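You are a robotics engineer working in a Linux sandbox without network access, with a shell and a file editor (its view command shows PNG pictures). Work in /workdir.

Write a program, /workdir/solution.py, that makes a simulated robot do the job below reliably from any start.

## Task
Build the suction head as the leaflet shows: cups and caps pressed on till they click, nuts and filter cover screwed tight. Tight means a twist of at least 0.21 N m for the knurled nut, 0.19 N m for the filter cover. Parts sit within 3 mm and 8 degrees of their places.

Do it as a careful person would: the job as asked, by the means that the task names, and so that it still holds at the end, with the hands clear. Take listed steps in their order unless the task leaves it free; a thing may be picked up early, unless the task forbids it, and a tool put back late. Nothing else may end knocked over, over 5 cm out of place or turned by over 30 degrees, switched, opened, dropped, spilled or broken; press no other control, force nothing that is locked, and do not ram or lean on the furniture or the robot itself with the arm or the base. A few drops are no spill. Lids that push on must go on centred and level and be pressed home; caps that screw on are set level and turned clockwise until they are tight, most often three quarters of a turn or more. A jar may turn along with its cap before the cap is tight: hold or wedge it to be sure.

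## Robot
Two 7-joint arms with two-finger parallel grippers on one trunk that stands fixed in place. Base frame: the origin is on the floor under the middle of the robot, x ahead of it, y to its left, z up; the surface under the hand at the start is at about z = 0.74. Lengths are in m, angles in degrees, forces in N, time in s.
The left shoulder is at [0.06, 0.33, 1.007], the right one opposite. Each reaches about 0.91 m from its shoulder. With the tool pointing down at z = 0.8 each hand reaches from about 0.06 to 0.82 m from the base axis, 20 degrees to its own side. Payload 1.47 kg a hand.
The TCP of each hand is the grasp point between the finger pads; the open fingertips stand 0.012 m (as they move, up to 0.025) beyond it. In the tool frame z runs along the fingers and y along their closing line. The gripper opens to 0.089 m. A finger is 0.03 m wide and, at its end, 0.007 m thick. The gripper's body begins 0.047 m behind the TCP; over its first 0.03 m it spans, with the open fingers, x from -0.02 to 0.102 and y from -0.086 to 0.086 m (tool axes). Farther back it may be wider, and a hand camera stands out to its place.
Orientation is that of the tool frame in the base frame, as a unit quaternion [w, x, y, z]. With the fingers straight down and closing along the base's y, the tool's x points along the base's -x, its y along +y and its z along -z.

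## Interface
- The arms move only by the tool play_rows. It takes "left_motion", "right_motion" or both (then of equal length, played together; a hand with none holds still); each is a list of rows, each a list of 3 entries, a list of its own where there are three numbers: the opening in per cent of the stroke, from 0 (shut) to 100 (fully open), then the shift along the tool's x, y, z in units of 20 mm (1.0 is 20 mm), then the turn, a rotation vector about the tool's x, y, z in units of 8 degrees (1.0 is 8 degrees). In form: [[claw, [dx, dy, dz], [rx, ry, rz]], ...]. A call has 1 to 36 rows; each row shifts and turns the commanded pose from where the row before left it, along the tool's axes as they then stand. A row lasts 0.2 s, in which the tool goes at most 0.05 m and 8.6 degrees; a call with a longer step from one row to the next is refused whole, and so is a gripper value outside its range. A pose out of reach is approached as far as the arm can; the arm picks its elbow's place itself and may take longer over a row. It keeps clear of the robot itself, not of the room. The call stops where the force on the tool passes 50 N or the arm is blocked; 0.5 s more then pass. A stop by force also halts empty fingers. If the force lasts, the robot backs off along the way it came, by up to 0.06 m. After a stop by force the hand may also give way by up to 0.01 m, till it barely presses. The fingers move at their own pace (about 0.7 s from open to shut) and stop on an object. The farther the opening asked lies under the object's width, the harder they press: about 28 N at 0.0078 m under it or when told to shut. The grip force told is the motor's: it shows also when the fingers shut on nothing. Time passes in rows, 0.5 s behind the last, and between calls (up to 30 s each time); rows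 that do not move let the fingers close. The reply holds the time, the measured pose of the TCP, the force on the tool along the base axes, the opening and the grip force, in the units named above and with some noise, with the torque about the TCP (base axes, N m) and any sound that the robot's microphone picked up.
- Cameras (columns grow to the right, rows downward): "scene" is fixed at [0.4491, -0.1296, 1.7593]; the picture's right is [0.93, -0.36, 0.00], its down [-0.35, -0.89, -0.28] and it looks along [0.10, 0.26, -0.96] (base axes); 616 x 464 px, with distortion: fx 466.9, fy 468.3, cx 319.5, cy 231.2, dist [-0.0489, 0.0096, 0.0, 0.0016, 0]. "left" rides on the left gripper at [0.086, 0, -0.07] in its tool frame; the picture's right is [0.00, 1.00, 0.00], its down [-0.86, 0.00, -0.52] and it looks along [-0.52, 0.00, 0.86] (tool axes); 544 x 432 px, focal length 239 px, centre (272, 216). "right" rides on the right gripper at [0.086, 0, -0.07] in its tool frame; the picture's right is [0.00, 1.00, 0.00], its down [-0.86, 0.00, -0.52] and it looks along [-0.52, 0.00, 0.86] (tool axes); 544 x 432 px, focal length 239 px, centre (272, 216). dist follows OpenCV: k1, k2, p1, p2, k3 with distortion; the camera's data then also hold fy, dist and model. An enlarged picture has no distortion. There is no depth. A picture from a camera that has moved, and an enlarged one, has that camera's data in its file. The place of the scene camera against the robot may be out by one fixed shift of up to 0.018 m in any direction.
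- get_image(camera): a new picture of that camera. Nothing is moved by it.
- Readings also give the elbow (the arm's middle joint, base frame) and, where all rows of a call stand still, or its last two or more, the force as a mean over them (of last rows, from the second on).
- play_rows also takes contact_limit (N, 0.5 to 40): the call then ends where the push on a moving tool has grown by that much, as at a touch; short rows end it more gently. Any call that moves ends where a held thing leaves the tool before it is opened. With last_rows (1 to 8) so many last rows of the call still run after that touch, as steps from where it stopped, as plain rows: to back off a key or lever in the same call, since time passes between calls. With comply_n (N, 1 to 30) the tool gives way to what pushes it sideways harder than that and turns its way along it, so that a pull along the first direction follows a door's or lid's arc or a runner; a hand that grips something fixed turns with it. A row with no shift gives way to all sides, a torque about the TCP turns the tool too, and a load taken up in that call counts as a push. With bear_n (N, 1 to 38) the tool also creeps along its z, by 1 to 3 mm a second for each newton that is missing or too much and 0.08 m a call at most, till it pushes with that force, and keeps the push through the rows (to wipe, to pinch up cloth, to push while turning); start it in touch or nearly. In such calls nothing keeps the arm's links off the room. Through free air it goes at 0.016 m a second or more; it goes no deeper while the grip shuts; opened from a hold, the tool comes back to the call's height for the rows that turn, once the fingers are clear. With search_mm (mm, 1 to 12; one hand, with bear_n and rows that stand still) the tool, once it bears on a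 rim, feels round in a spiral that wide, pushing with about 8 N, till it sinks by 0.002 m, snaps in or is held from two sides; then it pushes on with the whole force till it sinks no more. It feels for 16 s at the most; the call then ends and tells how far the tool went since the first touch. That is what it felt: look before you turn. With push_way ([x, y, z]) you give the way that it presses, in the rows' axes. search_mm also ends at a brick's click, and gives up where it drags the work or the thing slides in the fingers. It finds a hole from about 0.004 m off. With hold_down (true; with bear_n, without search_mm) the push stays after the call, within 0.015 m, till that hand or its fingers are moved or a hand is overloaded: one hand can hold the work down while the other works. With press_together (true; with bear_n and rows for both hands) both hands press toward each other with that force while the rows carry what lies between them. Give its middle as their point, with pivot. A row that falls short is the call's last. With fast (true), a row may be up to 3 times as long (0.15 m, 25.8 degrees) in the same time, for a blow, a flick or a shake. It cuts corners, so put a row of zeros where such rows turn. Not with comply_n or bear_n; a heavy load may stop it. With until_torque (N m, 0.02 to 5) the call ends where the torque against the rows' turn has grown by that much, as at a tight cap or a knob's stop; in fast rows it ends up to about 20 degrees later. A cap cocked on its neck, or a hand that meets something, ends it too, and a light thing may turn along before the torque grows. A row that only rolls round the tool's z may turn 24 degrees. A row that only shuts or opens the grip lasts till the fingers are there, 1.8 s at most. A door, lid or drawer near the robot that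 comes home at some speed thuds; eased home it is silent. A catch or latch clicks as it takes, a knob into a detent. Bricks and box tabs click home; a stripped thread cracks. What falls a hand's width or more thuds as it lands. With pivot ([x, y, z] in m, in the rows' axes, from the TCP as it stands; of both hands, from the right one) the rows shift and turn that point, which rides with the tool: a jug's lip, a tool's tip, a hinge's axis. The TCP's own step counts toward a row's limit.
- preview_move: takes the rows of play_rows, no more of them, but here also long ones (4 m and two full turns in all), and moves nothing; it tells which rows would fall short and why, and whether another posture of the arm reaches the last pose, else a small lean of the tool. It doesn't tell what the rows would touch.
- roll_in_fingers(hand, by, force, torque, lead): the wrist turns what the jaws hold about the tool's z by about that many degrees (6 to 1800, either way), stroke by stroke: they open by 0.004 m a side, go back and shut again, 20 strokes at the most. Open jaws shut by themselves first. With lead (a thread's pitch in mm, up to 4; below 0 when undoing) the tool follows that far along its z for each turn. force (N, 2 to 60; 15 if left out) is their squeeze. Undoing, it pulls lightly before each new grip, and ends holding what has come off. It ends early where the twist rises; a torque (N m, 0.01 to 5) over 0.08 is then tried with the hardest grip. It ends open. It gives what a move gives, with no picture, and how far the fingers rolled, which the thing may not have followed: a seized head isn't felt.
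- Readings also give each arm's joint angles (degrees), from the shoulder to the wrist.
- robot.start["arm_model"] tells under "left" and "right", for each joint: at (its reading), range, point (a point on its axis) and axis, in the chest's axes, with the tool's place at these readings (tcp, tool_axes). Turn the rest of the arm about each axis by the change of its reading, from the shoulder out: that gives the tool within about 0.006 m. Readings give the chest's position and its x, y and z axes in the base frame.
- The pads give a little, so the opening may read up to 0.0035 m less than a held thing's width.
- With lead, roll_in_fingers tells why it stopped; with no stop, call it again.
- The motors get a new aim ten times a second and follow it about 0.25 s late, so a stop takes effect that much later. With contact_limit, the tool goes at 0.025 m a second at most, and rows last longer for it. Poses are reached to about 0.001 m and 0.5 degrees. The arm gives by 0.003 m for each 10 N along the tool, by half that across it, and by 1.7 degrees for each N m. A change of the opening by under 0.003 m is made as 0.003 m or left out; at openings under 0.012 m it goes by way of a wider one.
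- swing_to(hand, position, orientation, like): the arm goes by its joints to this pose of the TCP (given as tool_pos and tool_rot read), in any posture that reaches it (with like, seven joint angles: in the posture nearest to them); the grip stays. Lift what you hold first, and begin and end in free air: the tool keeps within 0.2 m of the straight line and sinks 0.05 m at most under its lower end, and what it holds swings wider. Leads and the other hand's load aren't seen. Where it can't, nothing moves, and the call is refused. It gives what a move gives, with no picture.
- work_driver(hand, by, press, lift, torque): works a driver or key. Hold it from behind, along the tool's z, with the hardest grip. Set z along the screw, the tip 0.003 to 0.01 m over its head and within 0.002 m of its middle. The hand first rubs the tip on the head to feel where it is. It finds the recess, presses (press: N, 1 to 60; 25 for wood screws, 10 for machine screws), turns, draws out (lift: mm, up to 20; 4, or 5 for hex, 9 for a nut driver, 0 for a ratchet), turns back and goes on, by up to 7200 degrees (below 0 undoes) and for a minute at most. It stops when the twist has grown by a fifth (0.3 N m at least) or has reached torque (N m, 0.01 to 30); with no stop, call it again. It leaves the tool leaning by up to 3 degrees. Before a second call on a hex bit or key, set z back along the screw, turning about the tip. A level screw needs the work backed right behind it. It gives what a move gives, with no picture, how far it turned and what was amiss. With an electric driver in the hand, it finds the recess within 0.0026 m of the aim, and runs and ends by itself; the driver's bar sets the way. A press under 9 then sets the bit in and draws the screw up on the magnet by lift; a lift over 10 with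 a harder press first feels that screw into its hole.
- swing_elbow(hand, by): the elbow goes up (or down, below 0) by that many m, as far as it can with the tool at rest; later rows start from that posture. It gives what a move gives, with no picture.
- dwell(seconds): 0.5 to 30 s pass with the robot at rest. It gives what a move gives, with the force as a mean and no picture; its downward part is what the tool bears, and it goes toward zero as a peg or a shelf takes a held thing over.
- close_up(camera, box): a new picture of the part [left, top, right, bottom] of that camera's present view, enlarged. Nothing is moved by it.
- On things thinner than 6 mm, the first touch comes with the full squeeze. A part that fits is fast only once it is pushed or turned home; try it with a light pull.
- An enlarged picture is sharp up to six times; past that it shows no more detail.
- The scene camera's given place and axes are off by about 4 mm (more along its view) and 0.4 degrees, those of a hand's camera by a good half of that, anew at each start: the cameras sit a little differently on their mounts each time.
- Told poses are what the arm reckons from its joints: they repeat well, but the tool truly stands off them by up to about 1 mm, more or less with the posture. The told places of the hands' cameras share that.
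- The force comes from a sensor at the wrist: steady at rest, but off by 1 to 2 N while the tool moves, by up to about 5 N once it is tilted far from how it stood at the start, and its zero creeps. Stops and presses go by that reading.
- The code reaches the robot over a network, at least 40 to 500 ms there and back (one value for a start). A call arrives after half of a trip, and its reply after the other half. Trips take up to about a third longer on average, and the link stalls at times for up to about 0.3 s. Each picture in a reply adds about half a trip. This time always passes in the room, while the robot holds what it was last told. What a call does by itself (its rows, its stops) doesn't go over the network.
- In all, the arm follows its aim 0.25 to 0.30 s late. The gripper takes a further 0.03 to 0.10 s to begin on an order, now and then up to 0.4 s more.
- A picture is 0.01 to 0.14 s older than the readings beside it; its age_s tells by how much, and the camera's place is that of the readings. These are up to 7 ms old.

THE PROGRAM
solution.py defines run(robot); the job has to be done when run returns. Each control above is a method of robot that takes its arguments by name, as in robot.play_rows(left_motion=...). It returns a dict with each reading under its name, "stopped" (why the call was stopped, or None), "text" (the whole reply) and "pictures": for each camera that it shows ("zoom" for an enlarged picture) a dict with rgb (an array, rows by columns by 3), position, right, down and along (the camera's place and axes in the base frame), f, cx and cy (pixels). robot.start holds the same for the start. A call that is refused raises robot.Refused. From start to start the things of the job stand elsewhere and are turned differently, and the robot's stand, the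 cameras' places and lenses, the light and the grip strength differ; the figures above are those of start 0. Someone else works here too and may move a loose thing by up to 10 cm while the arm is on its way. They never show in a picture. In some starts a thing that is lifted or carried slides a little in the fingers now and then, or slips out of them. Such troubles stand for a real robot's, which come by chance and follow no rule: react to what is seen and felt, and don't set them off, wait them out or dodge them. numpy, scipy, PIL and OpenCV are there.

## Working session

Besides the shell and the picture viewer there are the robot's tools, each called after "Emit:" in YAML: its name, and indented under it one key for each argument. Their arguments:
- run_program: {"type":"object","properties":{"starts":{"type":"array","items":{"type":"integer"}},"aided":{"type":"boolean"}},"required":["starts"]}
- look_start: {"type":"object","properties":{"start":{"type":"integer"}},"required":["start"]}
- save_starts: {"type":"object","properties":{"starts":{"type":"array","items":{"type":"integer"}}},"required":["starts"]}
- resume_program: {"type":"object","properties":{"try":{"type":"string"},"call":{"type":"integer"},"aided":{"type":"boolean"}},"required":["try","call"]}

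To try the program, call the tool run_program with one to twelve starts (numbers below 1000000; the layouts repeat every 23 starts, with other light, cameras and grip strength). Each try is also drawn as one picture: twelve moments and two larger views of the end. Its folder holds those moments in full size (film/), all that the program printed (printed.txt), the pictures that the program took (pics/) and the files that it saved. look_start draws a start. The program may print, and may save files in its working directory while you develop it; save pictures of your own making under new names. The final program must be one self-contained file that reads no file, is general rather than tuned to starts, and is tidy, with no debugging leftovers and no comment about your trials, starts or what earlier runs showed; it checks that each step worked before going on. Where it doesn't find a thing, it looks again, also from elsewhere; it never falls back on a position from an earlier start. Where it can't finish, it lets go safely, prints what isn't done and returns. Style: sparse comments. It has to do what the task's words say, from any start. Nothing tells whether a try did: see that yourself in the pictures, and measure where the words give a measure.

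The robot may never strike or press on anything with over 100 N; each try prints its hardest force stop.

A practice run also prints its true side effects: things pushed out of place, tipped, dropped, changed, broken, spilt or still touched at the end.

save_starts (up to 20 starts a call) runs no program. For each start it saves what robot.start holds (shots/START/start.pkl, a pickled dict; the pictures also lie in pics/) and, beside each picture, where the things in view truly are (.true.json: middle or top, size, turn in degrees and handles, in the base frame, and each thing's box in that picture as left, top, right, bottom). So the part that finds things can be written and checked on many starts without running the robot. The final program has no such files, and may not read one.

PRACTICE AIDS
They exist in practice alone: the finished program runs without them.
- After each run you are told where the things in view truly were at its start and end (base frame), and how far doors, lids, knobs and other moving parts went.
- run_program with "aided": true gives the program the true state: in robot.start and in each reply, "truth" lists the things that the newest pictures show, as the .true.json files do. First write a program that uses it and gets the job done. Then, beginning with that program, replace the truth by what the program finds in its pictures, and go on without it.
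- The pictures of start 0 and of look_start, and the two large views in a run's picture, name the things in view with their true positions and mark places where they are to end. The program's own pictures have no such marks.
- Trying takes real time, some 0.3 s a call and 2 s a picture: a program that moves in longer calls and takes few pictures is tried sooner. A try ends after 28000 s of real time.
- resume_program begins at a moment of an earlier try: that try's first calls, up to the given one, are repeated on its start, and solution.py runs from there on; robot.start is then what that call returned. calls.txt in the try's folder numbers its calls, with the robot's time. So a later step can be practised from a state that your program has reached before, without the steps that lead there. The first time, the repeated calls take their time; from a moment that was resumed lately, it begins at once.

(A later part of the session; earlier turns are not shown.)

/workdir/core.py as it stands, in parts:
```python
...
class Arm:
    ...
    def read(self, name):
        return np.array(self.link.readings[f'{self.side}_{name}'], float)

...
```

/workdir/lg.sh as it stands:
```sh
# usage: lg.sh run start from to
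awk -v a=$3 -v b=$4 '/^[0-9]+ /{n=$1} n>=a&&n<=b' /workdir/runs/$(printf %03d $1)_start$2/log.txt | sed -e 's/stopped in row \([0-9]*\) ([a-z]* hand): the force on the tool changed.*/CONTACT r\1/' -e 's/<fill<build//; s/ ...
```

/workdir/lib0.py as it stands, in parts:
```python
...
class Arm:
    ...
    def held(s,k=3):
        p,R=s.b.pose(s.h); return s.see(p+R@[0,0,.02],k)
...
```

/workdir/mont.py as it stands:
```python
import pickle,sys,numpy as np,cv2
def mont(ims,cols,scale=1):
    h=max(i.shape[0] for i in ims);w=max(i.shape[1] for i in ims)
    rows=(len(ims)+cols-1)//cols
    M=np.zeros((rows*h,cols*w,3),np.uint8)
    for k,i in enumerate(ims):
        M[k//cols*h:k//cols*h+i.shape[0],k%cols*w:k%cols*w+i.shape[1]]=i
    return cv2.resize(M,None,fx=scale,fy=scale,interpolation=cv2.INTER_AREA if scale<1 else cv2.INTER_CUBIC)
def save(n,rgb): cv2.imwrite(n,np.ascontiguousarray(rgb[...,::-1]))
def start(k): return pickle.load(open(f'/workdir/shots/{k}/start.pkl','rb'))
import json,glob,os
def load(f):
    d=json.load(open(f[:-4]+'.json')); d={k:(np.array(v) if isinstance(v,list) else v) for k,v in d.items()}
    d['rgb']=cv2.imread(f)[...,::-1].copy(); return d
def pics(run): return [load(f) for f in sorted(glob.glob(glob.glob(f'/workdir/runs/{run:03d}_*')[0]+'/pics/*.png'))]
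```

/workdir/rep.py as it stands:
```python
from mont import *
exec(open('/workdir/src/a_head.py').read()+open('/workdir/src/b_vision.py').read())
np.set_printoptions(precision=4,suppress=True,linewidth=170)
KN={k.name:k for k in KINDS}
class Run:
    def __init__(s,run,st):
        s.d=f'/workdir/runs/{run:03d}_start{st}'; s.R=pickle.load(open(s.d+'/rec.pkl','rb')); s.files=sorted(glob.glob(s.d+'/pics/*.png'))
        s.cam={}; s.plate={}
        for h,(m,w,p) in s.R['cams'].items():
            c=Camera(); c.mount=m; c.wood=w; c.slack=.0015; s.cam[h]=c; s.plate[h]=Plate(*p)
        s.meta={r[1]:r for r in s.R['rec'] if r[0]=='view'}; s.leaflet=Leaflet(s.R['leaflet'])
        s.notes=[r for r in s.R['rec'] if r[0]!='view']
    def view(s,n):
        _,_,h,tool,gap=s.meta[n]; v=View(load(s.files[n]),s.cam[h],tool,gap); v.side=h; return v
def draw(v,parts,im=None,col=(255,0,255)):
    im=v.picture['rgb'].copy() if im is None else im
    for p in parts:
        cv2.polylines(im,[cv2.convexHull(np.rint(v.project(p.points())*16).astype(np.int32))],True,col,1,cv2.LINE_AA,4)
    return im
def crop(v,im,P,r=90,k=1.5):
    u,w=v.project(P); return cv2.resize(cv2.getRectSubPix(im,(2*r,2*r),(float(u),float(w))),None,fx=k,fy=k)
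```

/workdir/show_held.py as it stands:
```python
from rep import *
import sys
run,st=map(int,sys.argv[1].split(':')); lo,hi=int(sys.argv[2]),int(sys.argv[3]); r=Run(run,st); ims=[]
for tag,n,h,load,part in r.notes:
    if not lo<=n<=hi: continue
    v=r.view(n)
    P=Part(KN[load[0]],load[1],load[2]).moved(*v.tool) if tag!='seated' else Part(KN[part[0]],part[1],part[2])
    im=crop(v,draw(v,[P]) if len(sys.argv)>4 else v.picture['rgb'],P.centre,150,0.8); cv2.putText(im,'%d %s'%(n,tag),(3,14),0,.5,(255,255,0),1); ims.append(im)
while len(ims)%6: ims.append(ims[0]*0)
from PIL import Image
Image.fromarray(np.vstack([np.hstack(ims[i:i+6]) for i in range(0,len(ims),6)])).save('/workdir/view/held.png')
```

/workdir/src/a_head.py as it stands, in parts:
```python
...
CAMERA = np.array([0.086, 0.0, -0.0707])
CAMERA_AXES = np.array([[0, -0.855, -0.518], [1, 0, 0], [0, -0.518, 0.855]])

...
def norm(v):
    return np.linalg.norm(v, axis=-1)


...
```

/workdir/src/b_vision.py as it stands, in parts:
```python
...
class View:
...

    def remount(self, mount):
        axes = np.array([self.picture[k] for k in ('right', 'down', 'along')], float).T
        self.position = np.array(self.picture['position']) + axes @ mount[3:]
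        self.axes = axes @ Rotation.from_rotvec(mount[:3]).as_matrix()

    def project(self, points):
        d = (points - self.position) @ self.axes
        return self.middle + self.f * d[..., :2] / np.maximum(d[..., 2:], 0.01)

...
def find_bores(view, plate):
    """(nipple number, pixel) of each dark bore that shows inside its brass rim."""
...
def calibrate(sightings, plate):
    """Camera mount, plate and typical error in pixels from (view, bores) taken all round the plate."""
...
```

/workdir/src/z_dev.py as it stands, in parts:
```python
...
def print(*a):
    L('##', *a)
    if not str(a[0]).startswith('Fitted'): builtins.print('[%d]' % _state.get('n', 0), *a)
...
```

View /workdir/view/held.png

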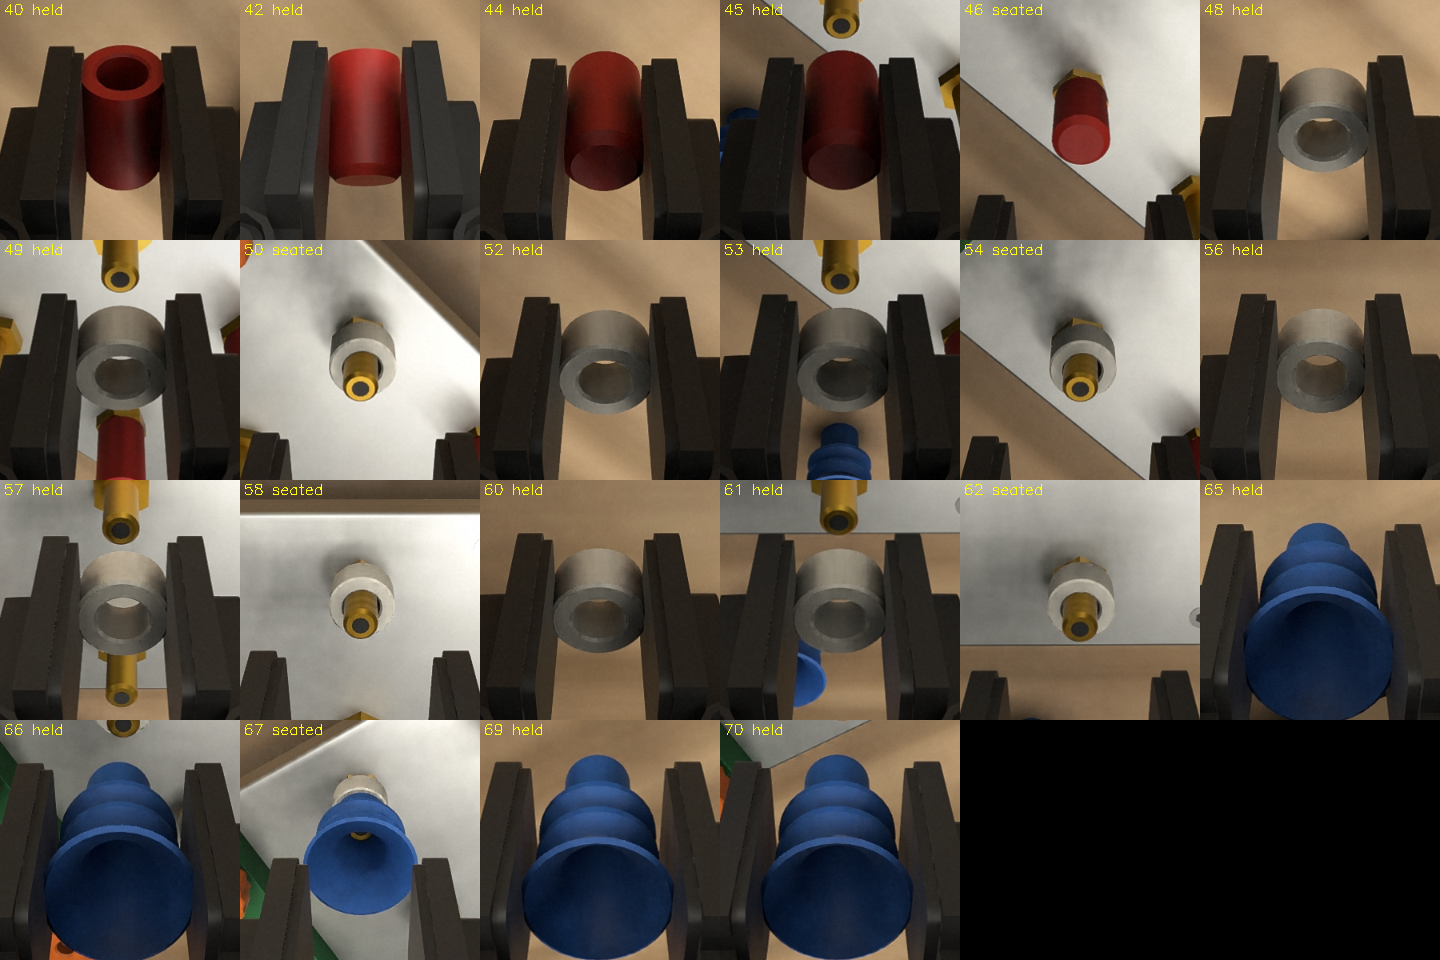

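```bash
cd /workdir && grep -v "^$" runs/009_start23/printed.txt | cut -c1-170 | head -90; ls runs/011_start1 runs/011_start6; grep -c . runs/011_start1/log.txt
```

```text
move t2 [0.35   0.3997 1.0496] d [ 0.  -0.3 -0.4] F [0.0, 0.1, 0.0] T [-0.01, 0.0, 0.0] gap 0.0889 0.0 []
swing t8 [0.5222 0.0665 0.8497] d [ 0.2 -0.5 -0.3] F [-0.3, 0.2, 0.1] T [-0.03, -0.04, 0.0] gap 0.0889 0.0 []
move t9 [0.5222 0.0665 0.7873] d [ 0.2 -0.5  0.3] F [-0.3, 0.1, 0.5] T [-0.01, -0.04, 0.0] gap 0.0361 0.1 []
move t11 [0.5219 0.0661 0.7667] d [-0.1 -0.9 -0.3] F [-0.3, 0.3, -0.1] T [-0.05, -0.05, 0.01] gap 0.0357 0.0 []
grip t12 [0.522  0.0661 0.7669] d [ 0.  -0.9 -0.1] F [-0.3, 0.3, -0.1] T [-0.04, -0.05, 0.01] gap 0.0201 27.6 []
move t14 [0.5218 0.0671 0.8603] d [-0.2  0.1  0.3] F [-0.3, 0.1, -0.3] T [-0.01, -0.05, 0.0] gap 0.0201 28.0 []
swing t15 [0.6199 0.0145 0.8599] d [ 0.5 -0.6 -0.1] F [-0.2, 0.5, -0.3] T [-0.09, -0.05, 0.0] gap 0.0201 28.1 []
move t16 [0.6191 0.0145 0.8379] d [-0.3 -0.6 -0.1] F [-0.3, -0.1, -0.6] T [0.0, -0.05, 0.01] gap 0.0201 27.3 []
move t17 [0.6201 0.0146 0.8303] d [ 0.7 -0.5 25.3] F [-0.5, -0.1, -0.1] T [-0.05, -0.04, 0.0] gap 0.0201 28.0 ["stopped in row 4 (right hand): the force on the tool chang
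grip t18 [0.6193 0.0155 0.8304] d [-0.8  0.9  0.1] F [-0.5, 0.5, -0.4] T [-0.07, -0.08, 0.0] gap 0.0319 0.1 []
move t19 [0.6192 0.0152 0.8795] d [-0.9  0.6 -0.8] F [-0.2, 0.2, -0.9] T [-0.04, -0.03, 0.0] gap 0.0319 0.0 []
swing t21 [ 0.702  -0.1591  0.8499] d [ 0.  -1.1 -0.1] F [-0.6, -0.4, 0.1] T [0.02, -0.08, 0.01] gap 0.0319 0.0 []
move t22 [ 0.7018 -0.1585  0.7939] d [-0.2 -0.5 -0.1] F [-0.1, 0.2, -0.6] T [-0.03, -0.02, 0.01] gap 0.0502 0.1 []
move t23 [ 0.7016 -0.1582  0.7741] d [-0.4 -0.2  0.1] F [-0.3, 0.2, 0.0] T [-0.03, -0.04, 0.01] gap 0.0502 0.2 []
grip t24 [ 0.702  -0.1579  0.7754] d [0.  0.1 1.4] F [0.1, 0.6, 2.2] T [-0.02, -0.01, 0.01] gap 0.0228 27.7 []
move t26 [ 0.7014 -0.158   0.8606] d [-0.6  0.   0.6] F [-0.1, 0.2, 0.0] T [-0.03, -0.01, 0.0] gap 0.0224 27.9 []
swing t28 [0.6201 0.0144 0.87  ] d [ 0.7 -0.7  0. ] F [0.0, 0.3, -0.3] T [-0.04, 0.01, 0.01] gap 0.0224 27.7 []
move t30 [0.6194 0.015  0.8445] d [ 0.  -0.1 -0.5] F [-0.1, 0.1, -0.2] T [-0.01, -0.02, 0.0] gap 0.0224 27.9 []
move t31 [0.6194 0.0155 0.8401] d [ 0.   0.4 25.1] F [0.0, 0.6, 0.4] T [-0.06, -0.02, 0.01] gap 0.0224 27.9 ["stopped in row 4 (right hand): the force on the tool changed
bear t33 [0.6197 0.0152 0.8337] d [ 0.3 -0.3 -6.4] F [-0.1, 0.4, -0.3] T [-0.05, -0.03, 0.01] gap 0.0327 27.4 []
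bear t36 [0.6201 0.0157 0.8309] d [ 0.4  0.5 -2.8] F [-3.3, -2.0, 9.3] T [-0.02, 0.09, 0.0] gap 0.0327 27.6 []
bear t38 [0.622  0.0167 0.8282] d [ 1.9  1.  -2.7] F [-2.9, -1.8, 13.3] T [-0.02, -0.12, -0.03] gap 0.0323 27.9 ['heard: snap']
bear t40 [0.6218 0.017  0.8254] d [-0.2  0.3 -2.8] F [-6.2, -2.9, 18.3] T [-0.03, -0.09, -0.1] gap 0.0319 27.5 []
bear t42 [0.62   0.0175 0.8108] d [ -1.8   0.5 -14.6] F [-5.7, -1.5, 12.9] T [-0.03, 0.13, -0.06] gap 0.0293 27.2 []
grip t44 [0.6199 0.0175 0.8108] d [-0.1  0.   0. ] F [-0.1, -0.1, -0.3] T [0.02, -0.01, 0.01] gap 0.046 0.1 []
move t45 [0.6188 0.0147 0.8501] d [ -1.2  -2.8 -10.7] F [-0.4, -0.4, -0.5] T [0.06, -0.04, 0.0] gap 0.046 0.0 []
swing t47 [ 0.7    -0.2525  0.8508] d [0.  0.5 0.8] F [-0.4, 0.2, -0.7] T [0.0, -0.04, -0.02] gap 0.046 0.1 []
move t48 [ 0.6999 -0.2526  0.7939] d [-0.1  0.4 -0.1] F [-0.2, 0.0, 0.1] T [0.01, -0.03, 0.0] gap 0.0502 0.0 []
move t49 [ 0.7    -0.2526  0.7746] d [0.  0.4 0.6] F [-0.1, 0.1, -0.1] T [-0.01, -0.02, 0.01] gap 0.0502 0.1 []
grip t51 [ 0.7001 -0.2527  0.7763] d [0.1 0.3 2.3] F [-0.4, -0.4, 2.7] T [0.04, -0.02, 0.0] gap 0.022 27.4 []
move t52 [ 0.6997 -0.2527  0.8602] d [-0.3  0.3  0.2] F [-0.2, 0.3, -0.5] T [-0.04, -0.04, 0.01] gap 0.0217 27.9 []
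swing t54 [0.6794 0.0159 0.8705] d [0.  0.8 0.5] F [0.1, 0.5, -0.1] T [-0.08, 0.01, -0.01] gap 0.0217 28.3 []
move t55 [0.6798 0.0149 0.845 ] d [ 0.4 -0.2  0. ] F [-0.2, 0.2, -0.6] T [-0.03, -0.03, 0.0] gap 0.03 28.8 []
move t57 [0.6806 0.0153 0.8324] d [ 1.2  0.2 17.4] F [0.7, 1.0, -0.8] T [-0.03, -0.06, -0.01] gap 0.0319 28.3 ["stopped in row 6 (right hand): the force on the tool chang
bear t59 [0.6809 0.0157 0.832 ] d [ 0.3  0.4 -0.4] F [-1.3, -0.1, 5.7] T [-0.08, -0.05, -0.01] gap 0.0319 27.8 []
bear t61 [0.6809 0.0157 0.8319] d [ 0.   0.  -0.1] F [-2.5, -1.8, 9.4] T [-0.13, -0.02, -0.01] gap 0.0319 28.1 []
bear t63 [0.6815 0.0162 0.8309] d [ 0.6  0.5 -1. ] F [-3.1, -0.9, 14.0] T [-0.13, 0.04, -0.01] gap 0.0315 28.0 []
bear t66 [0.6816 0.0169 0.8274] d [ 0.1  0.7 -3.5] F [-6.4, -2.5, 18.8] T [-0.08, -0.08, 0.03] gap 0.0315 28.1 ['heard: snap']
bear t68 [0.6814 0.0179 0.8194] d [-0.2  1.  -8. ] F [-7.4, -3.2, 21.6] T [0.0, 0.14, 0.03] gap 0.0327 26.7 []
grip t70 [0.6804 0.0174 0.8156] d [-1.  -0.5 -3.8] F [-0.1, 0.1, -0.2] T [-0.02, -0.01, 0.0] gap 0.046 0.1 []
move t72 [0.6799 0.0154 0.8486] d [ -1.5  -2.5 -20.8] F [-0.6, 0.0, -0.2] T [-0.01, -0.08, 0.0] gap 0.046 0.0 []
runs/011_start1:
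calls.txt
film
film.png
log.txt
pics
printed.txt
rec.pkl
solution.py

runs/011_start6:
calls.txt
film
film.png
log.txt
pics
printed.txt
rec.pkl
solution.py
34
```

```bash
cd /workdir && python show_held.py 12:103 18 33 && cp view/held.png view/held_a.png && python show_held.py 12:102 28 42 && python - <<'E'
from PIL import Image
import numpy as np
Image.fromarray(np.vstack([np.array(Image.open('/workdir/view/'+f)) for f in ('held_a.png','held.png')])).save('/workdir/view/held.png')
E
```

```text
(no output)
```

View /workdir/view/held.png

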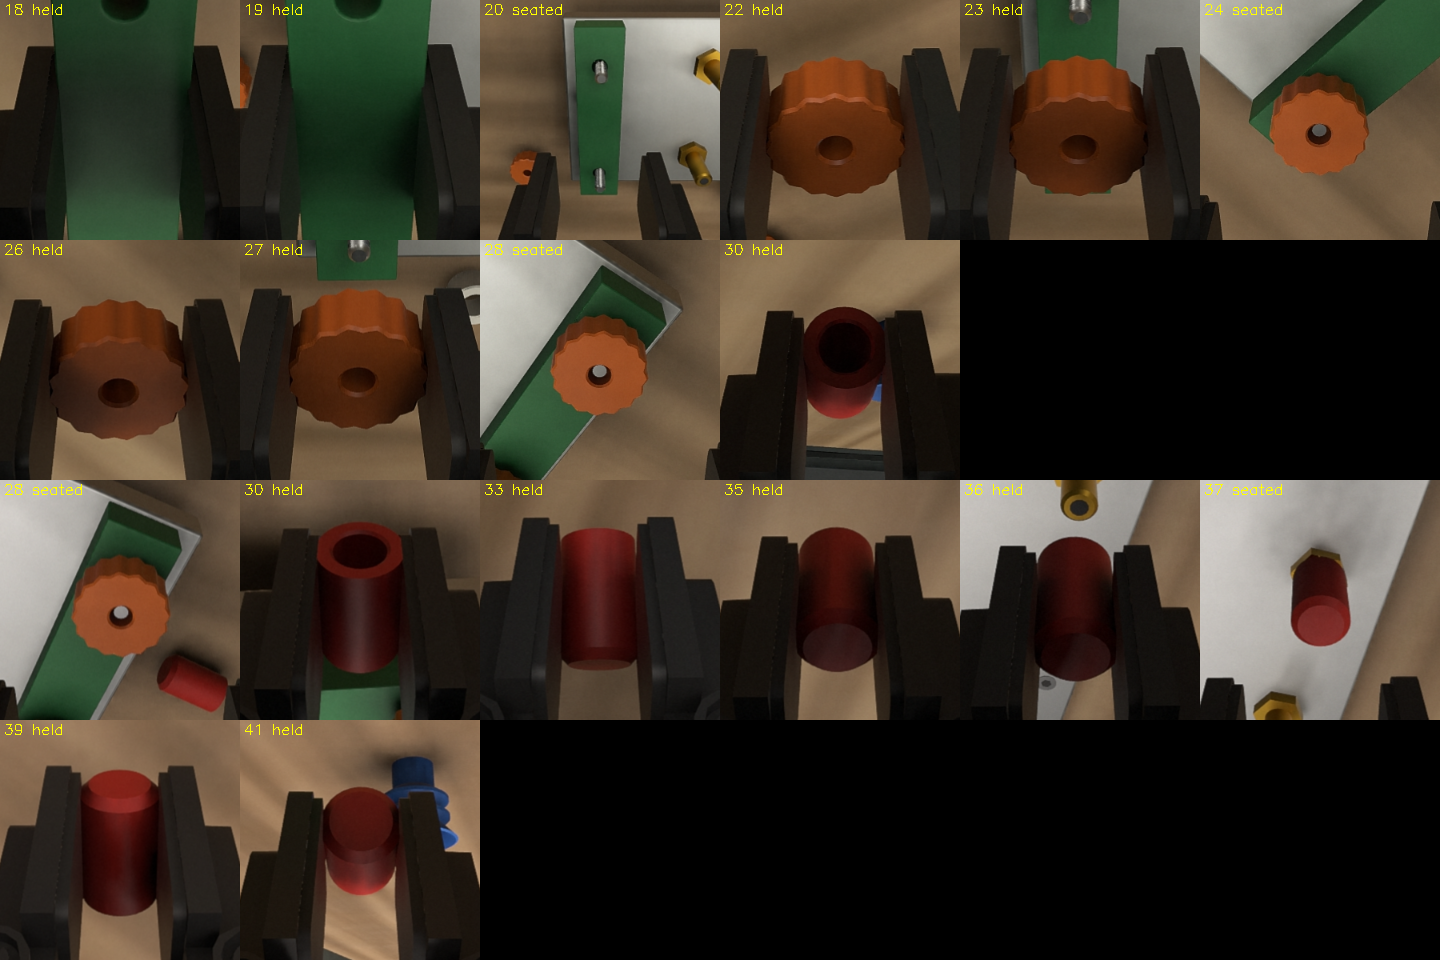

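```bash
cd /workdir && python - <<'E'
from rep import *
for st in (100,101,102,103):
    r=Run(12,st); out=[]
    for n in sorted(r.meta)[:75]:
        _,_,h,(p,R),gap=r.meta[n]; d=json.load(open(r.files[n][:-4]+'.json'))
        c=R.T@(np.array(d['position'])-p)-CAMERA
        out.append((n,c*1e3))
    C=np.array([c for n,c in out]); print(st,np.median(C,0),[(n,c.round(1).tolist()) for n,c in out if norm(c-np.median(C,0))>0.6])
print({k:v for k,v in d.items()})
E
sh lg.sh 12 103 68 80
```

```text
100 [ 0.0946  0.24   -0.1129] [(4, [0.3, 0.5, -0.6]), (5, [0.8, 0.4, 0.8]), (6, [1.0, 0.2, -0.4]), (7, [0.8, -0.4, 0.9]), (8, [0.9, 0.1, 0.5]), (9, [0.6, 0.2, 0.9]), (10, [0.4, -0.5, 1.0]), (11, [-1.0, -0.3, -0.0]), (12, [0.1, -1.2, -0.4]), (14, [-0.3, 0.8, -0.8]), (15, [-0.7, 0.4, -0.1]), (16, [-1.1, 0.3, -0.2]), (17, [-0.8, -0.3, -0.2]), (18, [-1.1, -0.4, -0.0]), (19, [-0.7, -0.0, -0.5]), (20, [-0.7, -0.0, -0.6]), (21, [-1.4, 0.3, 0.1]), (22, [-1.2, -0.4, -0.4]), (23, [-1.2, 0.0, -0.5]), (24, [-1.1, -0.9, -0.8]), (25, [-1.2, -0.6, 0.3]), (26, [-1.0, -0.5, -0.8]), (27, [-0.8, -0.8, 0.1]), (28, [-1.0, -0.6, -0.0]), (29, [-0.9, -0.6, 0.1]), (30, [-0.9, -0.7, -0.3]), (31, [-0.4, 0.6, 1.2]), (32, [-0.9, -0.8, -0.1]), (33, [-0.8, 1.0, -0.2]), (34, [-0.7, 0.7, -0.0]), (35, [-0.0, 1.1, -0.3]), (36, [-0.2, 0.9, -0.1]), (37, [-0.7, 0.6, -0.2]), (38, [-0.4, 1.2, -1.2]), (42, [0.1, 1.0, 0.4]), (43, [0.0, 1.1, -0.1]), (44, [-0.1, 0.8, -0.3]), (46, [0.4, 1.2, -0.4]), (47, [-0.2, 0.9, -0.4]), (50, [0.3, 0.8, -0.5]), (52, [0.1, 1.1, -0.8]), (54, [-0.1, 1.0, -0.2]), (56, [0.8, 0.4, -0.5]), (57, [-0.0, 0.9, -0.1]), (58, [0.9, 0.2, -0.8]), (60, [0.5, -0.2, -0.2]), (63, [0.8, 0.4, -0.8]), (64, [0.1, -0.3, 0.9]), (66, [0.9, 0.1, -0.2]), (67, [0.5, -0.1, 0.4]), (69, [0.6, -0.4, -0.5]), (70, [0.3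, -0.4, 0.2]), (72, [1.3, 0.5, 1.1]), (73, [1.5, 0.1, -0.9]), (74, [1.0, 0.3, 0.5]), (75, [1.1, 0.3, 0.6])]
101 [-0.6425 -0.2426 -0.5   ] [(4, [-0.9, -0.5, -1.1]), (6, [-0.4, -0.2, -1.3]), (10, [-0.0, 1.0, -0.7]), (11, [0.5, 0.7, -0.6]), (12, [-0.9, 1.0, -0.6]), (13, [-1.0, -1.1, -0.7]), (14, [0.6, -0.6, -0.4]), (15, [-0.5, 0.3, -0.2]), (17, [-1.0, 0.5, -0.1]), (18, [-0.5, 0.9, 0.0]), (19, [-1.3, -0.8, -0.3]), (21, [-1.3, -0.6, -0.4]), (22, [-1.4, -0.3, -0.6]), (23, [-1.2, -0.5, -0.4]), (24, [-1.6, 1.0, -0.3]), (26, [-1.1, 0.3, -0.8]), (27, [-1.5, -0.7, -0.7]), (28, [0.3, 0.5, -0.5]), (29, [-0.4, 1.3, -0.2]), (30, [-0.2, 0.6, -0.5]), (31, [-0.1, -0.5, -0.3]), (32, [-0.0, -0.6, 0.1]), (33, [-0.6, -0.3, 0.3]), (34, [0.4, 0.2, -0.6]), (35, [0.2, -0.5, -0.4]), (36, [-0.0, -0.2, -0.6]), (37, [1.0, -0.1, -1.5]), (38, [0.0, -0.6, -0.4]), (39, [-0.2, -0.3, 0.0]), (41, [0.0, -0.0, -0.4]), (42, [0.1, -0.1, -1.3]), (43, [0.1, -0.1, -0.8]), (44, [0.4, -0.0, -0.4]), (45, [-1.5, -1.2, -0.7]), (46, [-1.0, -0.5, -0.9]), (51, [-1.5, -0.6, -0.4]), (52, [-1.4, -0.7, -0.3]), (53, [-1.6, -1.6, -1.0]), (54, [-1.8, -0.4, -0.9]), (55, [-1.7, -0.3, -0.8]), (56, [-1.4, -0.2, -0.6]), (57, [-1.6, -0.8, -0.2]), (58, [-1.3, -0.4, -1.2]), (59, [-1.4, -0.7, 0.3]), (60, [-1.2, -0.5, -0.7]), (61, [-0.4, 1.1, -1.4]), (62, [-0.1, -0.4, 0.1]), (63, [-0.7, 0.3, 0.3]), (64, [-0.5, -0.3, 0.4]), (65, [-1.2, 0.6, 1.2]), (66, [-1.0, -0.1, -1.4]), (67, [-0.5, -0.2, 0.1]), (69, [0.3, 0.4, -1.2]), (70, [0.2, 0.8, -1.2]), (71, [-0.4, -1.2, -0.3]), (72, [-0.5, -0.8, -1.1]), (73, [-0.4, 0.8, -0.7]), (74, [-0.8, 0.8, -0.6]), (75, [0.0, -0.7, -0.6]), (76, [-0.1, -0.9, -1.0]), (77, [-0.9, 0.9, -0.6])]
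102 [-0.734   0.0791 -0.4992] [(3, [-1.1, 0.4, -0.8]), (9, [-0.4, -0.6, -0.7]), (10, [0.2, 0.1, -0.2]), (11, [0.8, -0.0, -0.4]), (12, [-0.3, 1.0, -0.5]), (13, [-1.5, 0.1, -0.8]), (14, [-0.7, -1.3, -0.3]), (15, [-0.9, -0.8, -0.0]), (16, [-1.1, -0.5, -0.5]), (17, [-1.7, 0.3, -0.0]), (18, [-1.5, 0.5, -0.5]), (21, [-1.5, 0.2, -0.6]), (22, [-0.7, 0.9, -1.3]), (23, [-0.4, 1.1, -1.1]), (24, [-0.4, 0.8, -1.0]), (25, [-0.7, 1.2, -0.4]), (26, [-1.0, 0.8, -0.8]), (27, [-1.6, 0.4, -0.5]), (28, [0.8, 0.2, -0.5]), (29, [-1.0, -1.0, -0.4]), (30, [-0.7, -0.8, -0.4]), (31, [-1.1, -0.6, -0.3]), (32, [0.4, -0.9, 0.0]), (33, [0.3, -0.9, 0.1]), (34, [-1.2, -1.4, -0.2]), (35, [-0.4, -1.2, 0.0]), (36, [-1.5, -1.5, -1.3]), (37, [-0.9, -1.0, -1.2]), (38, [-1.5, -1.0, 0.2]), (40, [-1.2, -0.1, 0.2]), (41, [-0.6, -0.1, -1.8]), (42, [-0.8, -0.8, -0.2]), (44, [-0.2, -0.3, -1.4]), (45, [-0.1, -0.7, -0.4]), (46, [-1.3, 0.9, -0.4]), (47, [-0.6, 0.6, -1.7]), (48, [-1.1, 0.5, -0.7]), (49, [-0.8, 0.5, -1.2]), (50, [-1.1, 0.2, -1.2]), (51, [-0.6, 0.2, -1.7]), (54, [-1.1, 1.2, -0.1]), (56, [-0.5, -0.4, -0.7]), (57, [-1.7, 0.8, -0.3]), (58, [-1.1, 0.9, -0.5]), (59, [-0.9, 0.4, -1.6]), (60, [-2.0, 0.3, 0.1]), (61, [-1.2, 0.5, -0.3]), (62, [0.9, -0.3, -0.5]), (63, [0.6, -0.0, -0.6]), (64, [0.7, -0.5, -0.8]), (65, [0.7, -0.4, -0.5]), (66, [-0.0, 0.1, -1.1]), (67, [0.8, -0.4, -0.5]), (68, [1.2, -0.4, -0.4]), (69, [0.7, -0.4, -0.7]), (70, [0.5, -0.1, -0.5]), (71, [0.6, -0.2, -0.6]), (72, [0.9, -1.0, -0.9]), (73, [0.9, -0.1, -0.4]), (74, [-1.6, 0.1, -0.1]), (75, [-1.4, 0.4, -0.3]), (76, [0.6, 0.5, -0.3]), (77, [0.6, -0.2, -1.6])]
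103 [ 0.2752 -0.274  -0.2261] [(4, [0.6, -1.0, -0.7]), (5, [0.2, 0.4, 0.0]), (7, [-0.7, -0.2, -0.2]), (9, [-0.0, 0.4, -0.0]), (10, [-0.9, 0.3, -0.5]), (11, [-1.3, 0.2, -0.3]), (12, [-0.7, -0.9, -0.4]), (13, [0.9, -0.3, 0.0]), (14, [0.0, 1.1, -0.1]), (15, [0.6, 0.9, -0.1]), (16, [0.3, 0.7, -0.4]), (17, [0.8, 0.5, -0.4]), (18, [0.6, 0.3, -0.8]), (20, [0.6, -0.6, -0.6]), (21, [0.0, -0.9, 0.4]), (22, [0.1, -1.0, -0.4]), (24, [-1.1, -0.8, -1.0]), (25, [-1.6, 0.1, -0.6]), (26, [-1.6, -0.3, -0.7]), (28, [-1.9, 0.0, -0.7]), (29, [-0.5, 1.1, -0.6]), (30, [-1.1, 0.7, -0.4]), (31, [-0.2, 1.1, -0.5]), (33, [0.9, -1.3, -0.3]), (34, [-0.4, -0.9, -0.6]), (38, [0.7, -0.4, -0.7]), (39, [0.4, -0.9, 0.8]), (40, [1.0, -0.6, 0.3]), (41, [0.9, -0.9, 0.9]), (42, [1.0, -1.3, -0.3]), (43, [0.6, -1.0, 0.5]), (44, [0.6, -0.2, 0.4]), (46, [-0.3, 0.0, -0.3]), (47, [-0.0, 0.5, -0.5]), (48, [0.7, -0.8, -0.2]), (49, [0.5, -1.0, 0.7]), (50, [0.9, -0.6, 0.6]), (51, [0.7, -0.7, 0.2]), (52, [0.2, 0.4, -0.2]), (53, [0.5, 0.3, -0.3]), (55, [0.1, -0.9, 0.8]), (56, [0.7, -0.3, 0.6]), (58, [-0.0, 0.4, 0.2]), (60, [0.7, -1.2, -0.4]), (61, [0.8, -0.2, 0.7]), (62, [0.8, -0.2, 0.5]), (64, [0.0, 0.3, -0.4]), (65, [-0.1, 0.3, -0.3]), (66, [0.5, -0.7, -0.7]), (67, [0.6, -0.6, 0.7]), (68, [0.7, -0.8, 0.6]), (71, [0.0, 0.4, -0.4]), (72, [0.8, -1.1, -0.4]), (73, [0.8, -1.0, 0.7]), (74, [0.6, -0.5, 0.9]), (76, [0.3, -0.0, 0.4]), (77, [-0.1, 0.4, -0.4])]
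{'position': [0.3591, -0.1169, 0.9372], 'right': [0.541, 0.841, -0.0031], 'down': [0.7364, -0.4755, -0.4813], 'along': [-0.4063, 0.2582, -0.8765], 'f': 716.3, 'cx': 272.0, 'cy': 50.5, 'age_s': 0.035}
68 t97 l move<lift<take [0.5354 0.3021 0.8288] F [0.2, 0.1, 0.1] Tz 0.0 g 0.0275 27.5 
69 l look<inspect<take pic 22
70 t98 l move<go<travel [0.5356 0.3023 0.849 ] F [0.1, 0.2, 0.1] Tz 0.0 g 0.0275 27.8 
71 t100 l swing<travel<insert<fit [0.636 0.246 0.8675] F [0.3, 0.1, 0.0] Tz -0.01 g 0.0275 27.7 [8, 27, 0, 98, 0, 55, 9] 
72 l look<inspect<insert<fit pic 23
73 t101 l move<go<insert [0.6354 0.2461 0.843 ] F [-0.1, 0.0, 0.7] Tz 0.0 g 0.0275 28.5 
74 t103 l move<feel<insert [0.6352 0.2461 0.8357] F [-0.5, 0.2, 0.2] Tz 0.0 g 0.0275 27.9 ['CONTACT r5
75 t104 l move<feel<insert [0.6352 0.246 0.8357] F [-0.5, 0.3, 0.5] Tz 0.0 g 0.0275 28.1 ['CONTACT r3
## The knurled nut has not found its seat; feeling for it.
76 t107 l bear<insert<fit [0.6343 0.2451 0.8288] F [0.7, -0.2, 0.3] Tz 0.0 g 0.0275 27.8 ['the left tool went since the first touch: [-0.001, -0.0005, -0.0067]', 'stopped
77 t169 l roll<screw [0.6342 0.2454 0.8261] F [-0.2, 0.4, 0.3] Tz 0.0 g 0.0415 0.0 [-22, 36, 36, 98, -25, 54, -166] ['fingers rolled: 1090.0', 'strokes: 7']
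78 t229 l roll<screw [0.6345 0.245 0.8219] F [-0.1, 0.2, 0.2] Tz -0.01 g 0.0411 0.1 [-21, 37, 36, 98, -26, 55, -167] ['fingers rolled: 900.0', 'strokes: 6']
79 t254 l roll<screw [0.6346 0.2456 0.821 ] F [0.2, 0.3, -0.2] Tz -0.01 g 0.0411 0.1 [-13, 34, 25, 98, -17, 53, -113] ['fingers rolled: 133.0', 'strokes: 3', 'stopped: th
80 t254 l move<twist<screw [0.6346 0.2456 0.821 ] F [0.1, 0.1, 0.0] Tz -0.01 g 0.0411 0.0 
```

```bash
cd /workdir && python - <<'E'
from rep import *
for st in (100,101,102,103):
    r=Run(12,st)
    for side in ('left','right'):
        A=[];b=[];rot=[]
        for n in sorted(r.meta)[:75]:
            _,_,h,(p,R),gap=r.meta[n]
            if h!=side: continue
            d=json.load(open(r.files[n][:-4]+'.json'))
            A.append(np.c_[R,np.eye(3)]); b.append(np.array(d['position'])-p-R@CAMERA)
            ax=np.array([d[k] for k in ('right','down','along')]).T
            rot.append(Rotation.from_matrix(R.T@ax@CAMERA_AXES.T).as_rotvec())
        A=np.vstack(A); B=np.array(b)*1e3; x=np.linalg.lstsq(A,B.ravel(),rcond=None)[0]
        print(st,side,len(B),'mean',B.mean(0).round(2),'sd',B.std(0).round(2),'fit',x.round(2),'res',(B.ravel()-A@x).reshape(-1,3).std(0).round(2),'rot deg',np.degrees(np.mean(rot,0)).round(2),np.degrees(np.std(rot,0)).round(2))
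E
grep -n "close_up\|get_image" runs/012_start103/calls.txt | head -3;  sed -n 68,74p runs/012_start103/calls.txt | cut -c1-250
```

```text
100 left 63 mean [ 0.68 -0.28  0.21] sd [0.37 0.35 0.4 ] fit [-0.34  0.04  0.26  0.74 -0.22  0.47] res [0.28 0.27 0.4 ] rot deg [0.01 0.09 0.04] [0.06 0.09 0.05]
100 right 12 mean [ 0.59 -0.25 -0.38] sd [0.63 0.31 0.64] fit [ 0.76  0.03 -0.3   0.37 -0.2  -0.72] res [0.16 0.15 0.59] rot deg [0.06 0.1  0.03] [0.09 0.11 0.08]
101 left 45 mean [-1.11  0.53  0.51] sd [0.39 0.3  0.34] fit [-0.33 -0.09 -0.32 -0.93  0.43  0.21] res [0.27 0.29 0.33] rot deg [-0.04  0.07 -0.05] [0.08 0.09 0.06]
101 right 30 mean [-0.32  0.15  0.36] sd [0.36 0.43 0.6 ] fit [-0.29  0.19  0.16 -0.27  0.33  0.53] res [0.29 0.38 0.6 ] rot deg [-0.    0.04 -0.04] [0.09 0.07 0.07]
102 left 61 mean [-1.06 -0.4   0.57] sd [0.35 0.4  0.41] fit [-0.36 -0.    0.38 -0.98 -0.39  0.96] res [0.27 0.32 0.41] rot deg [0.   0.08 0.07] [0.06 0.07 0.06]
102 right 14 mean [-0.6  -0.02  0.53] sd [0.43 0.36 0.56] fit [-0.46  0.02  0.13 -0.4   0.19  0.67] res [0.37 0.31 0.5 ] rot deg [-0.02  0.11  0.06] [0.06 0.05 0.06]
103 left 47 mean [0.78 0.66 0.39] sd [0.31 0.35 0.3 ] fit [-0.36 -0.07  0.22  0.88  0.64  0.67] res [0.22 0.3  0.29] rot deg [-0.01  0.13 -0.02] [0.06 0.09 0.05]
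103 right 28 mean [0.28 0.19 0.24] sd [0.3  0.25 0.19] fit [-0.42 -0.05  0.35  0.36  0.18  0.73] res [0.23 0.24 0.19] rot deg [ 0.    0.07 -0.04] [0.07 0.1  0.06]
3:3 7.2 s get_image
5:5 9.0 s get_image
8:8 14.6 s get_image
68 97.2 s play_rows
69 97.3 s close_up
70 98.4 s play_rows
71 99.9 s swing_to
72 100.0 s close_up
73 101.1 s play_rows
74 102.8 s play_rows
```

```bash
cd /workdir && for s in 100 101 102 103; do echo == $s; tail -2 runs/012_start$s/log.txt | sed 's/.*Plate/Plate/'; grep -h "bear<insert\|since the first" runs/012_start$s/log.txt | cut -c1-200; grep "roll<screw" runs/012_start$s/log.txt | cut -c1-70; done; cat truth.py | head -30; ls runs/012_start100
```

```text
== 100
Plate(xy=array([0.6005, 0.0748]), yaw=np.float64(0.07450547114966628))
Plate(xy=array([0.6001, 0.0745]), yaw=np.float64(0.0641544970378048))
175 t552 l play<bear<insert<fit [0.6299 0.0745 0.8176] F [-2.2, 0.4, 0.4] Tz 0.03 g 0.0163 26.4  ['the left tool went since the first touch: [-0.0005, -0.0001, -0.0011]', 'heard: snap', 'stopped in ro
232 t626 l play<bear<insert<fit [0.5696 0.0748 0.818 ] F [-0.4, -0.5, 0.2] Tz 0.0 g 0.0168 25.5  ['the left tool went since the first touch: [-0.0012, 0.0006, -0.0207]', 'heard: snap', 'stopped in row
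70 t170 l roll<screw<fit<fill [0.6342 0.1947 0.8281] F [-0.3, 0.1, -0.
71 t229 l roll<screw<fit<fill [0.6339 0.1945 0.8275] F [-0.4, 0.2, -0.
72 t264 l roll<screw<fit<fill [0.6337 0.1944 0.8277] F [0.1, 0.6, -0.4
114 t373 l roll<screw<fit<fill [0.5658 0.1947 0.8276] F [-0.3, 0.7, -0
115 t434 l roll<screw<fit<fill [0.566  0.1943 0.8256] F [-0.2, 0.4, -1
116 t468 l roll<screw<fit<fill [0.5656 0.1944 0.8251] F [-0.3, 0.5, -0
== 101
Plate(xy=array([0.599 , 0.0251]), yaw=np.float64(-0.010232807452511586))
Plate(xy=array([0.5997, 0.0246]), yaw=np.float64(0.06655540506146046))
78 t199 l roll<screw<fit<fill [0.6344 0.1441 0.8262] F [0.1, 0.2, 0.2]
79 t259 l roll<screw<fit<fill [0.6345 0.1448 0.8246] F [0.2, 0.3, 0.0]
80 t292 l roll<screw<fit<fill [0.6338 0.1449 0.8239] F [0.0, 0.5, 0.0]
106 t386 l roll<screw<fit<fill [0.5663 0.1446 0.8256] F [-0.1, 0.5, -0
107 t447 l roll<screw<fit<fill [0.5663 0.1447 0.824 ] F [0.3, 0.5, -0.
108 t471 l roll<screw<fit<fill [0.5662 0.1452 0.8237] F [0.3, 0.5, -0.
== 102
Plate(xy=array([0.5992, 0.0245]), yaw=np.float64(0.35271556641079166))
Plate(xy=array([0.5997, 0.0256]), yaw=np.float64(-0.07013455366531121))
59 t155 l roll<screw<fit<fill [0.6343 0.1445 0.8272] F [-0.4, 0.1, 0.0
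60 t215 l roll<screw<fit<fill [0.6345 0.145  0.8246] F [-0.4, -0.1, -0
61 t247 l roll<screw<fit<fill [0.6346 0.1448 0.8241] F [-0.5, -0.2, -0
97 t356 l roll<screw<fit<fill [0.5664 0.1451 0.8244] F [-0.5, 0.1, -0.
98 t417 l roll<screw<fit<fill [0.5659 0.1454 0.8216] F [-1.1, -0.2, -0
99 t441 l roll<screw<fit<fill [0.5667 0.1452 0.821 ] F [-1.0, -0.4, -0
== 103
Plate(xy=array([0.6013, 0.1258]), yaw=np.float64(0.1412406716179814))
Plate(xy=array([0.6005, 0.126 ]), yaw=np.float64(0.12337977011833061))
76 t107 l play<bear<insert<fit [0.6343 0.2451 0.8288] F [0.7, -0.2, 0.3] Tz 0.0 g 0.0275 27.8  ['the left tool went since the first touch: [-0.001, -0.0005, -0.0067]', 'stopped in row 6 (left hand): i
100 t284 l play<bear<insert<fit [0.5642 0.2452 0.8289] F [0.7, 0.4, 1.1] Tz -0.01 g 0.0269 28.1  ['the left tool went since the first touch: [-0.0038, -0.0003, -0.0079]', 'stopped in row 6 (left hand)
77 t169 l roll<screw<fit<fill [0.6342 0.2454 0.8261] F [-0.2, 0.4, 0.3
78 t229 l roll<screw<fit<fill [0.6345 0.245  0.8219] F [-0.1, 0.2, 0.2
79 t254 l roll<screw<fit<fill [0.6346 0.2456 0.821 ] F [0.2, 0.3, -0.2
101 t346 l roll<screw<fit<fill [0.566  0.2454 0.8268] F [0.4, 0.2, 0.1
102 t406 l roll<screw<fit<fill [0.5662 0.2452 0.8249] F [0.3, 0.2, 0.0
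103 t429 l roll<screw<fit<fill [0.5664 0.2456 0.8245] F [0.3, 0.1, 0.0
import json,glob
def truth(k):
    out=[]
    for f in glob.glob(f'/workdir/shots/{k}/pics/*.true.json'):
        for t in json.load(open(f))['things']:
            if not any(o['name']==t['name'] and o['centre']==t['centre'] for o in out): out.append(t)
    return out
calls.txt
film
film.png
log.txt
pics
printed.txt
rec.pkl
solution.py
```

```bash
cd /workdir && python - <<'E'
import pickle,glob,numpy as np
from scipy.spatial.transform import Rotation
for k in sorted(glob.glob('shots/*/start.pkl'))[:24]:
    s=pickle.load(open(k,'rb')); o=[]
    for h in ('left','right'):
        P=s['pictures'][h]; w,x,y,z=s[h+'_tool_rot']; R=Rotation.from_quat([x,y,z,w]).as_matrix()
        o.append((R.T@(np.array(P['position'])-s[h+'_tool_pos'])*1e3).round(1).tolist()+[P['f'],P['cx'],P['cy'],P['rgb'].shape[:2],'dist' in P,(R.T@P['along']).round(3).tolist()])
    print(k.split('/')[1],o[0],o[1][:4])
print(P.keys())
E
```

```text
0 [86.3, 0.0, -70.9, 238.8, 272.0, 216.0, (432, 544), False, [-0.518, 0.001, 0.855]] [85.9, 0.4, -70.7, 238.8]
1 [86.3, 0.6, -71.2, 238.8, 272.0, 216.0, (432, 544), False, [-0.517, -0.0, 0.856]] [85.7, 0.3, -70.9, 238.8]
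10 [85.7, -0.7, -70.9, 238.8, 272.0, 216.0, (432, 544), False, [-0.516, 0.0, 0.857]] [85.9, -0.4, -71.0, 238.8]
11 [86.1, -0.7, -70.8, 238.8, 272.0, 216.0, (432, 544), False, [-0.517, 0.001, 0.856]] [86.0, -0.3, -71.1, 238.8]
12 [84.4, 0.0, -71.1, 238.8, 272.0, 216.0, (432, 544), False, [-0.519, -0.001, 0.855]] [85.4, -0.0, -70.9, 238.8]
13 [85.4, -0.8, -71.1, 238.8, 272.0, 216.0, (432, 544), False, [-0.517, -0.0, 0.856]] [85.7, -0.4, -70.8, 238.8]
14 [86.4, -0.2, -70.9, 238.8, 272.0, 216.0, (432, 544), False, [-0.517, 0.001, 0.856]] [86.1, -0.2, -70.7, 238.8]
15 [86.7, 0.5, -71.0, 238.8, 272.0, 216.0, (432, 544), False, [-0.517, -0.001, 0.856]] [86.1, 0.1, -71.0, 238.8]
16 [86.3, -0.8, -71.0, 238.8, 272.0, 216.0, (432, 544), False, [-0.517, -0.0, 0.856]] [86.0, -0.2, -71.1, 238.8]
17 [86.5, 0.5, -71.1, 238.8, 272.0, 216.0, (432, 544), False, [-0.516, 0.0, 0.856]] [85.7, 0.2, -71.0, 238.8]
18 [85.9, 0.6, -71.0, 238.8, 272.0, 216.0, (432, 544), False, [-0.517, 0.002, 0.856]] [85.8, 0.5, -70.9, 238.8]
19 [85.2, 0.8, -71.1, 238.8, 272.0, 216.0, (432, 544), False, [-0.517, -0.002, 0.856]] [85.3, 0.1, -71.1, 238.8]
2 [84.8, 1.1, -71.5, 238.8, 272.0, 216.0, (432, 544), False, [-0.517, -0.001, 0.856]] [85.1, 0.2, -71.0, 238.8]
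20 [86.0, -0.7, -71.1, 238.8, 272.0, 216.0, (432, 544), False, [-0.517, -0.001, 0.856]] [85.8, -0.4, -71.0, 238.8]
21 [85.8, -0.6, -70.5, 238.8, 272.0, 216.0, (432, 544), False, [-0.517, 0.001, 0.856]] [86.0, 0.1, -70.4, 238.8]
22 [85.2, 0.9, -71.0, 238.8, 272.0, 216.0, (432, 544), False, [-0.517, 0.0, 0.856]] [85.2, 0.2, -71.1, 238.8]
23 [86.6, 0.0, -71.2, 238.8, 272.0, 216.0, (432, 544), False, [-0.519, -0.002, 0.855]] [86.0, 0.0, -70.9, 238.8]
24 [84.6, 0.6, -71.0, 238.8, 272.0, 216.0, (432, 544), False, [-0.518, -0.0, 0.856]] [85.3, 0.4, -71.0, 238.8]
25 [86.2, -0.5, -70.8, 238.8, 272.0, 216.0, (432, 544), False, [-0.519, -0.002, 0.855]] [85.7, -0.1, -71.0, 238.8]
26 [85.8, -1.1, -71.4, 238.8, 272.0, 216.0, (432, 544), False, [-0.517, 0.0, 0.856]] [85.9, -0.4, -71.0, 238.8]
27 [86.6, 0.8, -70.9, 238.8, 272.0, 216.0, (432, 544), False, [-0.518, -0.0, 0.855]] [85.8, 0.7, -71.2, 238.8]
28 [86.4, 0.0, -70.9, 238.8, 272.0, 216.0, (432, 544), False, [-0.518, 0.003, 0.855]] [85.8, 0.2, -70.9, 238.8]
29 [84.6, -0.2, -71.2, 238.8, 272.0, 216.0, (432, 544), False, [-0.518, 0.001, 0.855]] [85.2, -0.1, -70.7, 238.8]
3 [86.7, 0.4, -71.3, 238.8, 272.0, 216.0, (432, 544), False, [-0.517, 0.001, 0.856]] [86.2, 0.6, -70.7, 238.8]
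dict_keys(['position', 'right', 'down', 'along', 'f', 'cx', 'cy', 'age_s', 'rgb'])
```

```bash
cd /workdir && python - <<'E'
import re
s=open('src/b_vision.py').read()
old=s[s.index("    def remount(self, mount):"):s.index("    def project(self, points):")]
new='''    def remount(self, mount):
        """Places the camera by the tool's pose, so that what is seen and where the hand goes agree."""
        p, R = self.tool
        self.position = p + R @ (CAMERA + mount[3:])
        self.axes = R @ CAMERA_AXES @ Rotation.from_rotvec(mount[:3]).as_matrix()

'''
open('src/b_vision.py','w').write(s.replace(old,new))
s=open('src/a_head.py').read()
s=s.replace("CAMERA_AXES = np.array([[0, -0.855, -0.518], [1, 0, 0], [0, -0.518, 0.855]])","CAMERA_AXES = np.array([[0, -0.8557, -0.5175], [1, 0, 0], [0, -0.5175, 0.8557]])")
open('src/a_head.py','w').write(s)
E
cat > recal.py <<'E'
from rep import *
def recal(r,verbose=False):
    for side in ('left','right'):
        S=[]
        for n in range(7,16):
            if r.meta[n][2]!=side: continue
            v=r.view(n)
            if v.f<400 or v.gap<.08: continue
            v.remount(np.zeros(6)); b=find_bores(v,r.plate[side])
            if len(b)>=3: S.append((v,b))
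        m,pl,e=calibrate(S[:4],r.plate[side])
        if verbose: print(side,len(S),m*1e3,pl.xy,round(pl.yaw,2),'err',round(e,2),'was',r.plate[side].xy)
        r.cam[side].mount=m; r.plate[side]=pl
if __name__=='__main__':
    for st in (100,101,102,103): recal(Run(12,st),True)
E
python recal.py
```

```text
left 4 [ 3.8409  0.1915  0.1897  1.3373  0.001  -0.4032] [0.5993 0.0745] 0.03 err 0.24 was [0.6005 0.0748]
right 4 [-4.0377 -2.2008 -0.6496 -4.1393 -0.9699  0.9016] [0.5997 0.0744] 0.02 err 0.28 was [0.6001 0.0745]
left 4 [-3.3585  0.6044  1.2136 -0.0281 -1.7528  2.1472] [0.6001 0.0247] 0.04 err 0.18 was [0.599  0.0251]
right 4 [ 1.3425  3.0072  1.2014  0.268   0.6414 -2.7428] [0.6    0.0242] -0.03 err 0.26 was [0.5997 0.0246]
left 4 [-0.0196  1.4197  0.4612 -2.2548 -0.4436  2.9738] [0.6001 0.0249] 0.42 err 0.2 was [0.5992 0.0245]
right 4 [ 5.4538  1.7665  0.5821 -1.5751 -0.758  -2.3581] [0.6    0.0254] 0.01 err 0.26 was [0.5997 0.0256]
left 4 [-1.4883  0.5608  0.6112 -3.2322 -1.148   3.4214] [0.6002 0.1251] 0.18 err 0.12 was [0.6013 0.1258]
right 4 [ 6.5744 -1.3403  0.005  -3.019  -0.4497  5.1296] [0.5998 0.1256] 0.11 err 0.23 was [0.6005 0.126 ]
```

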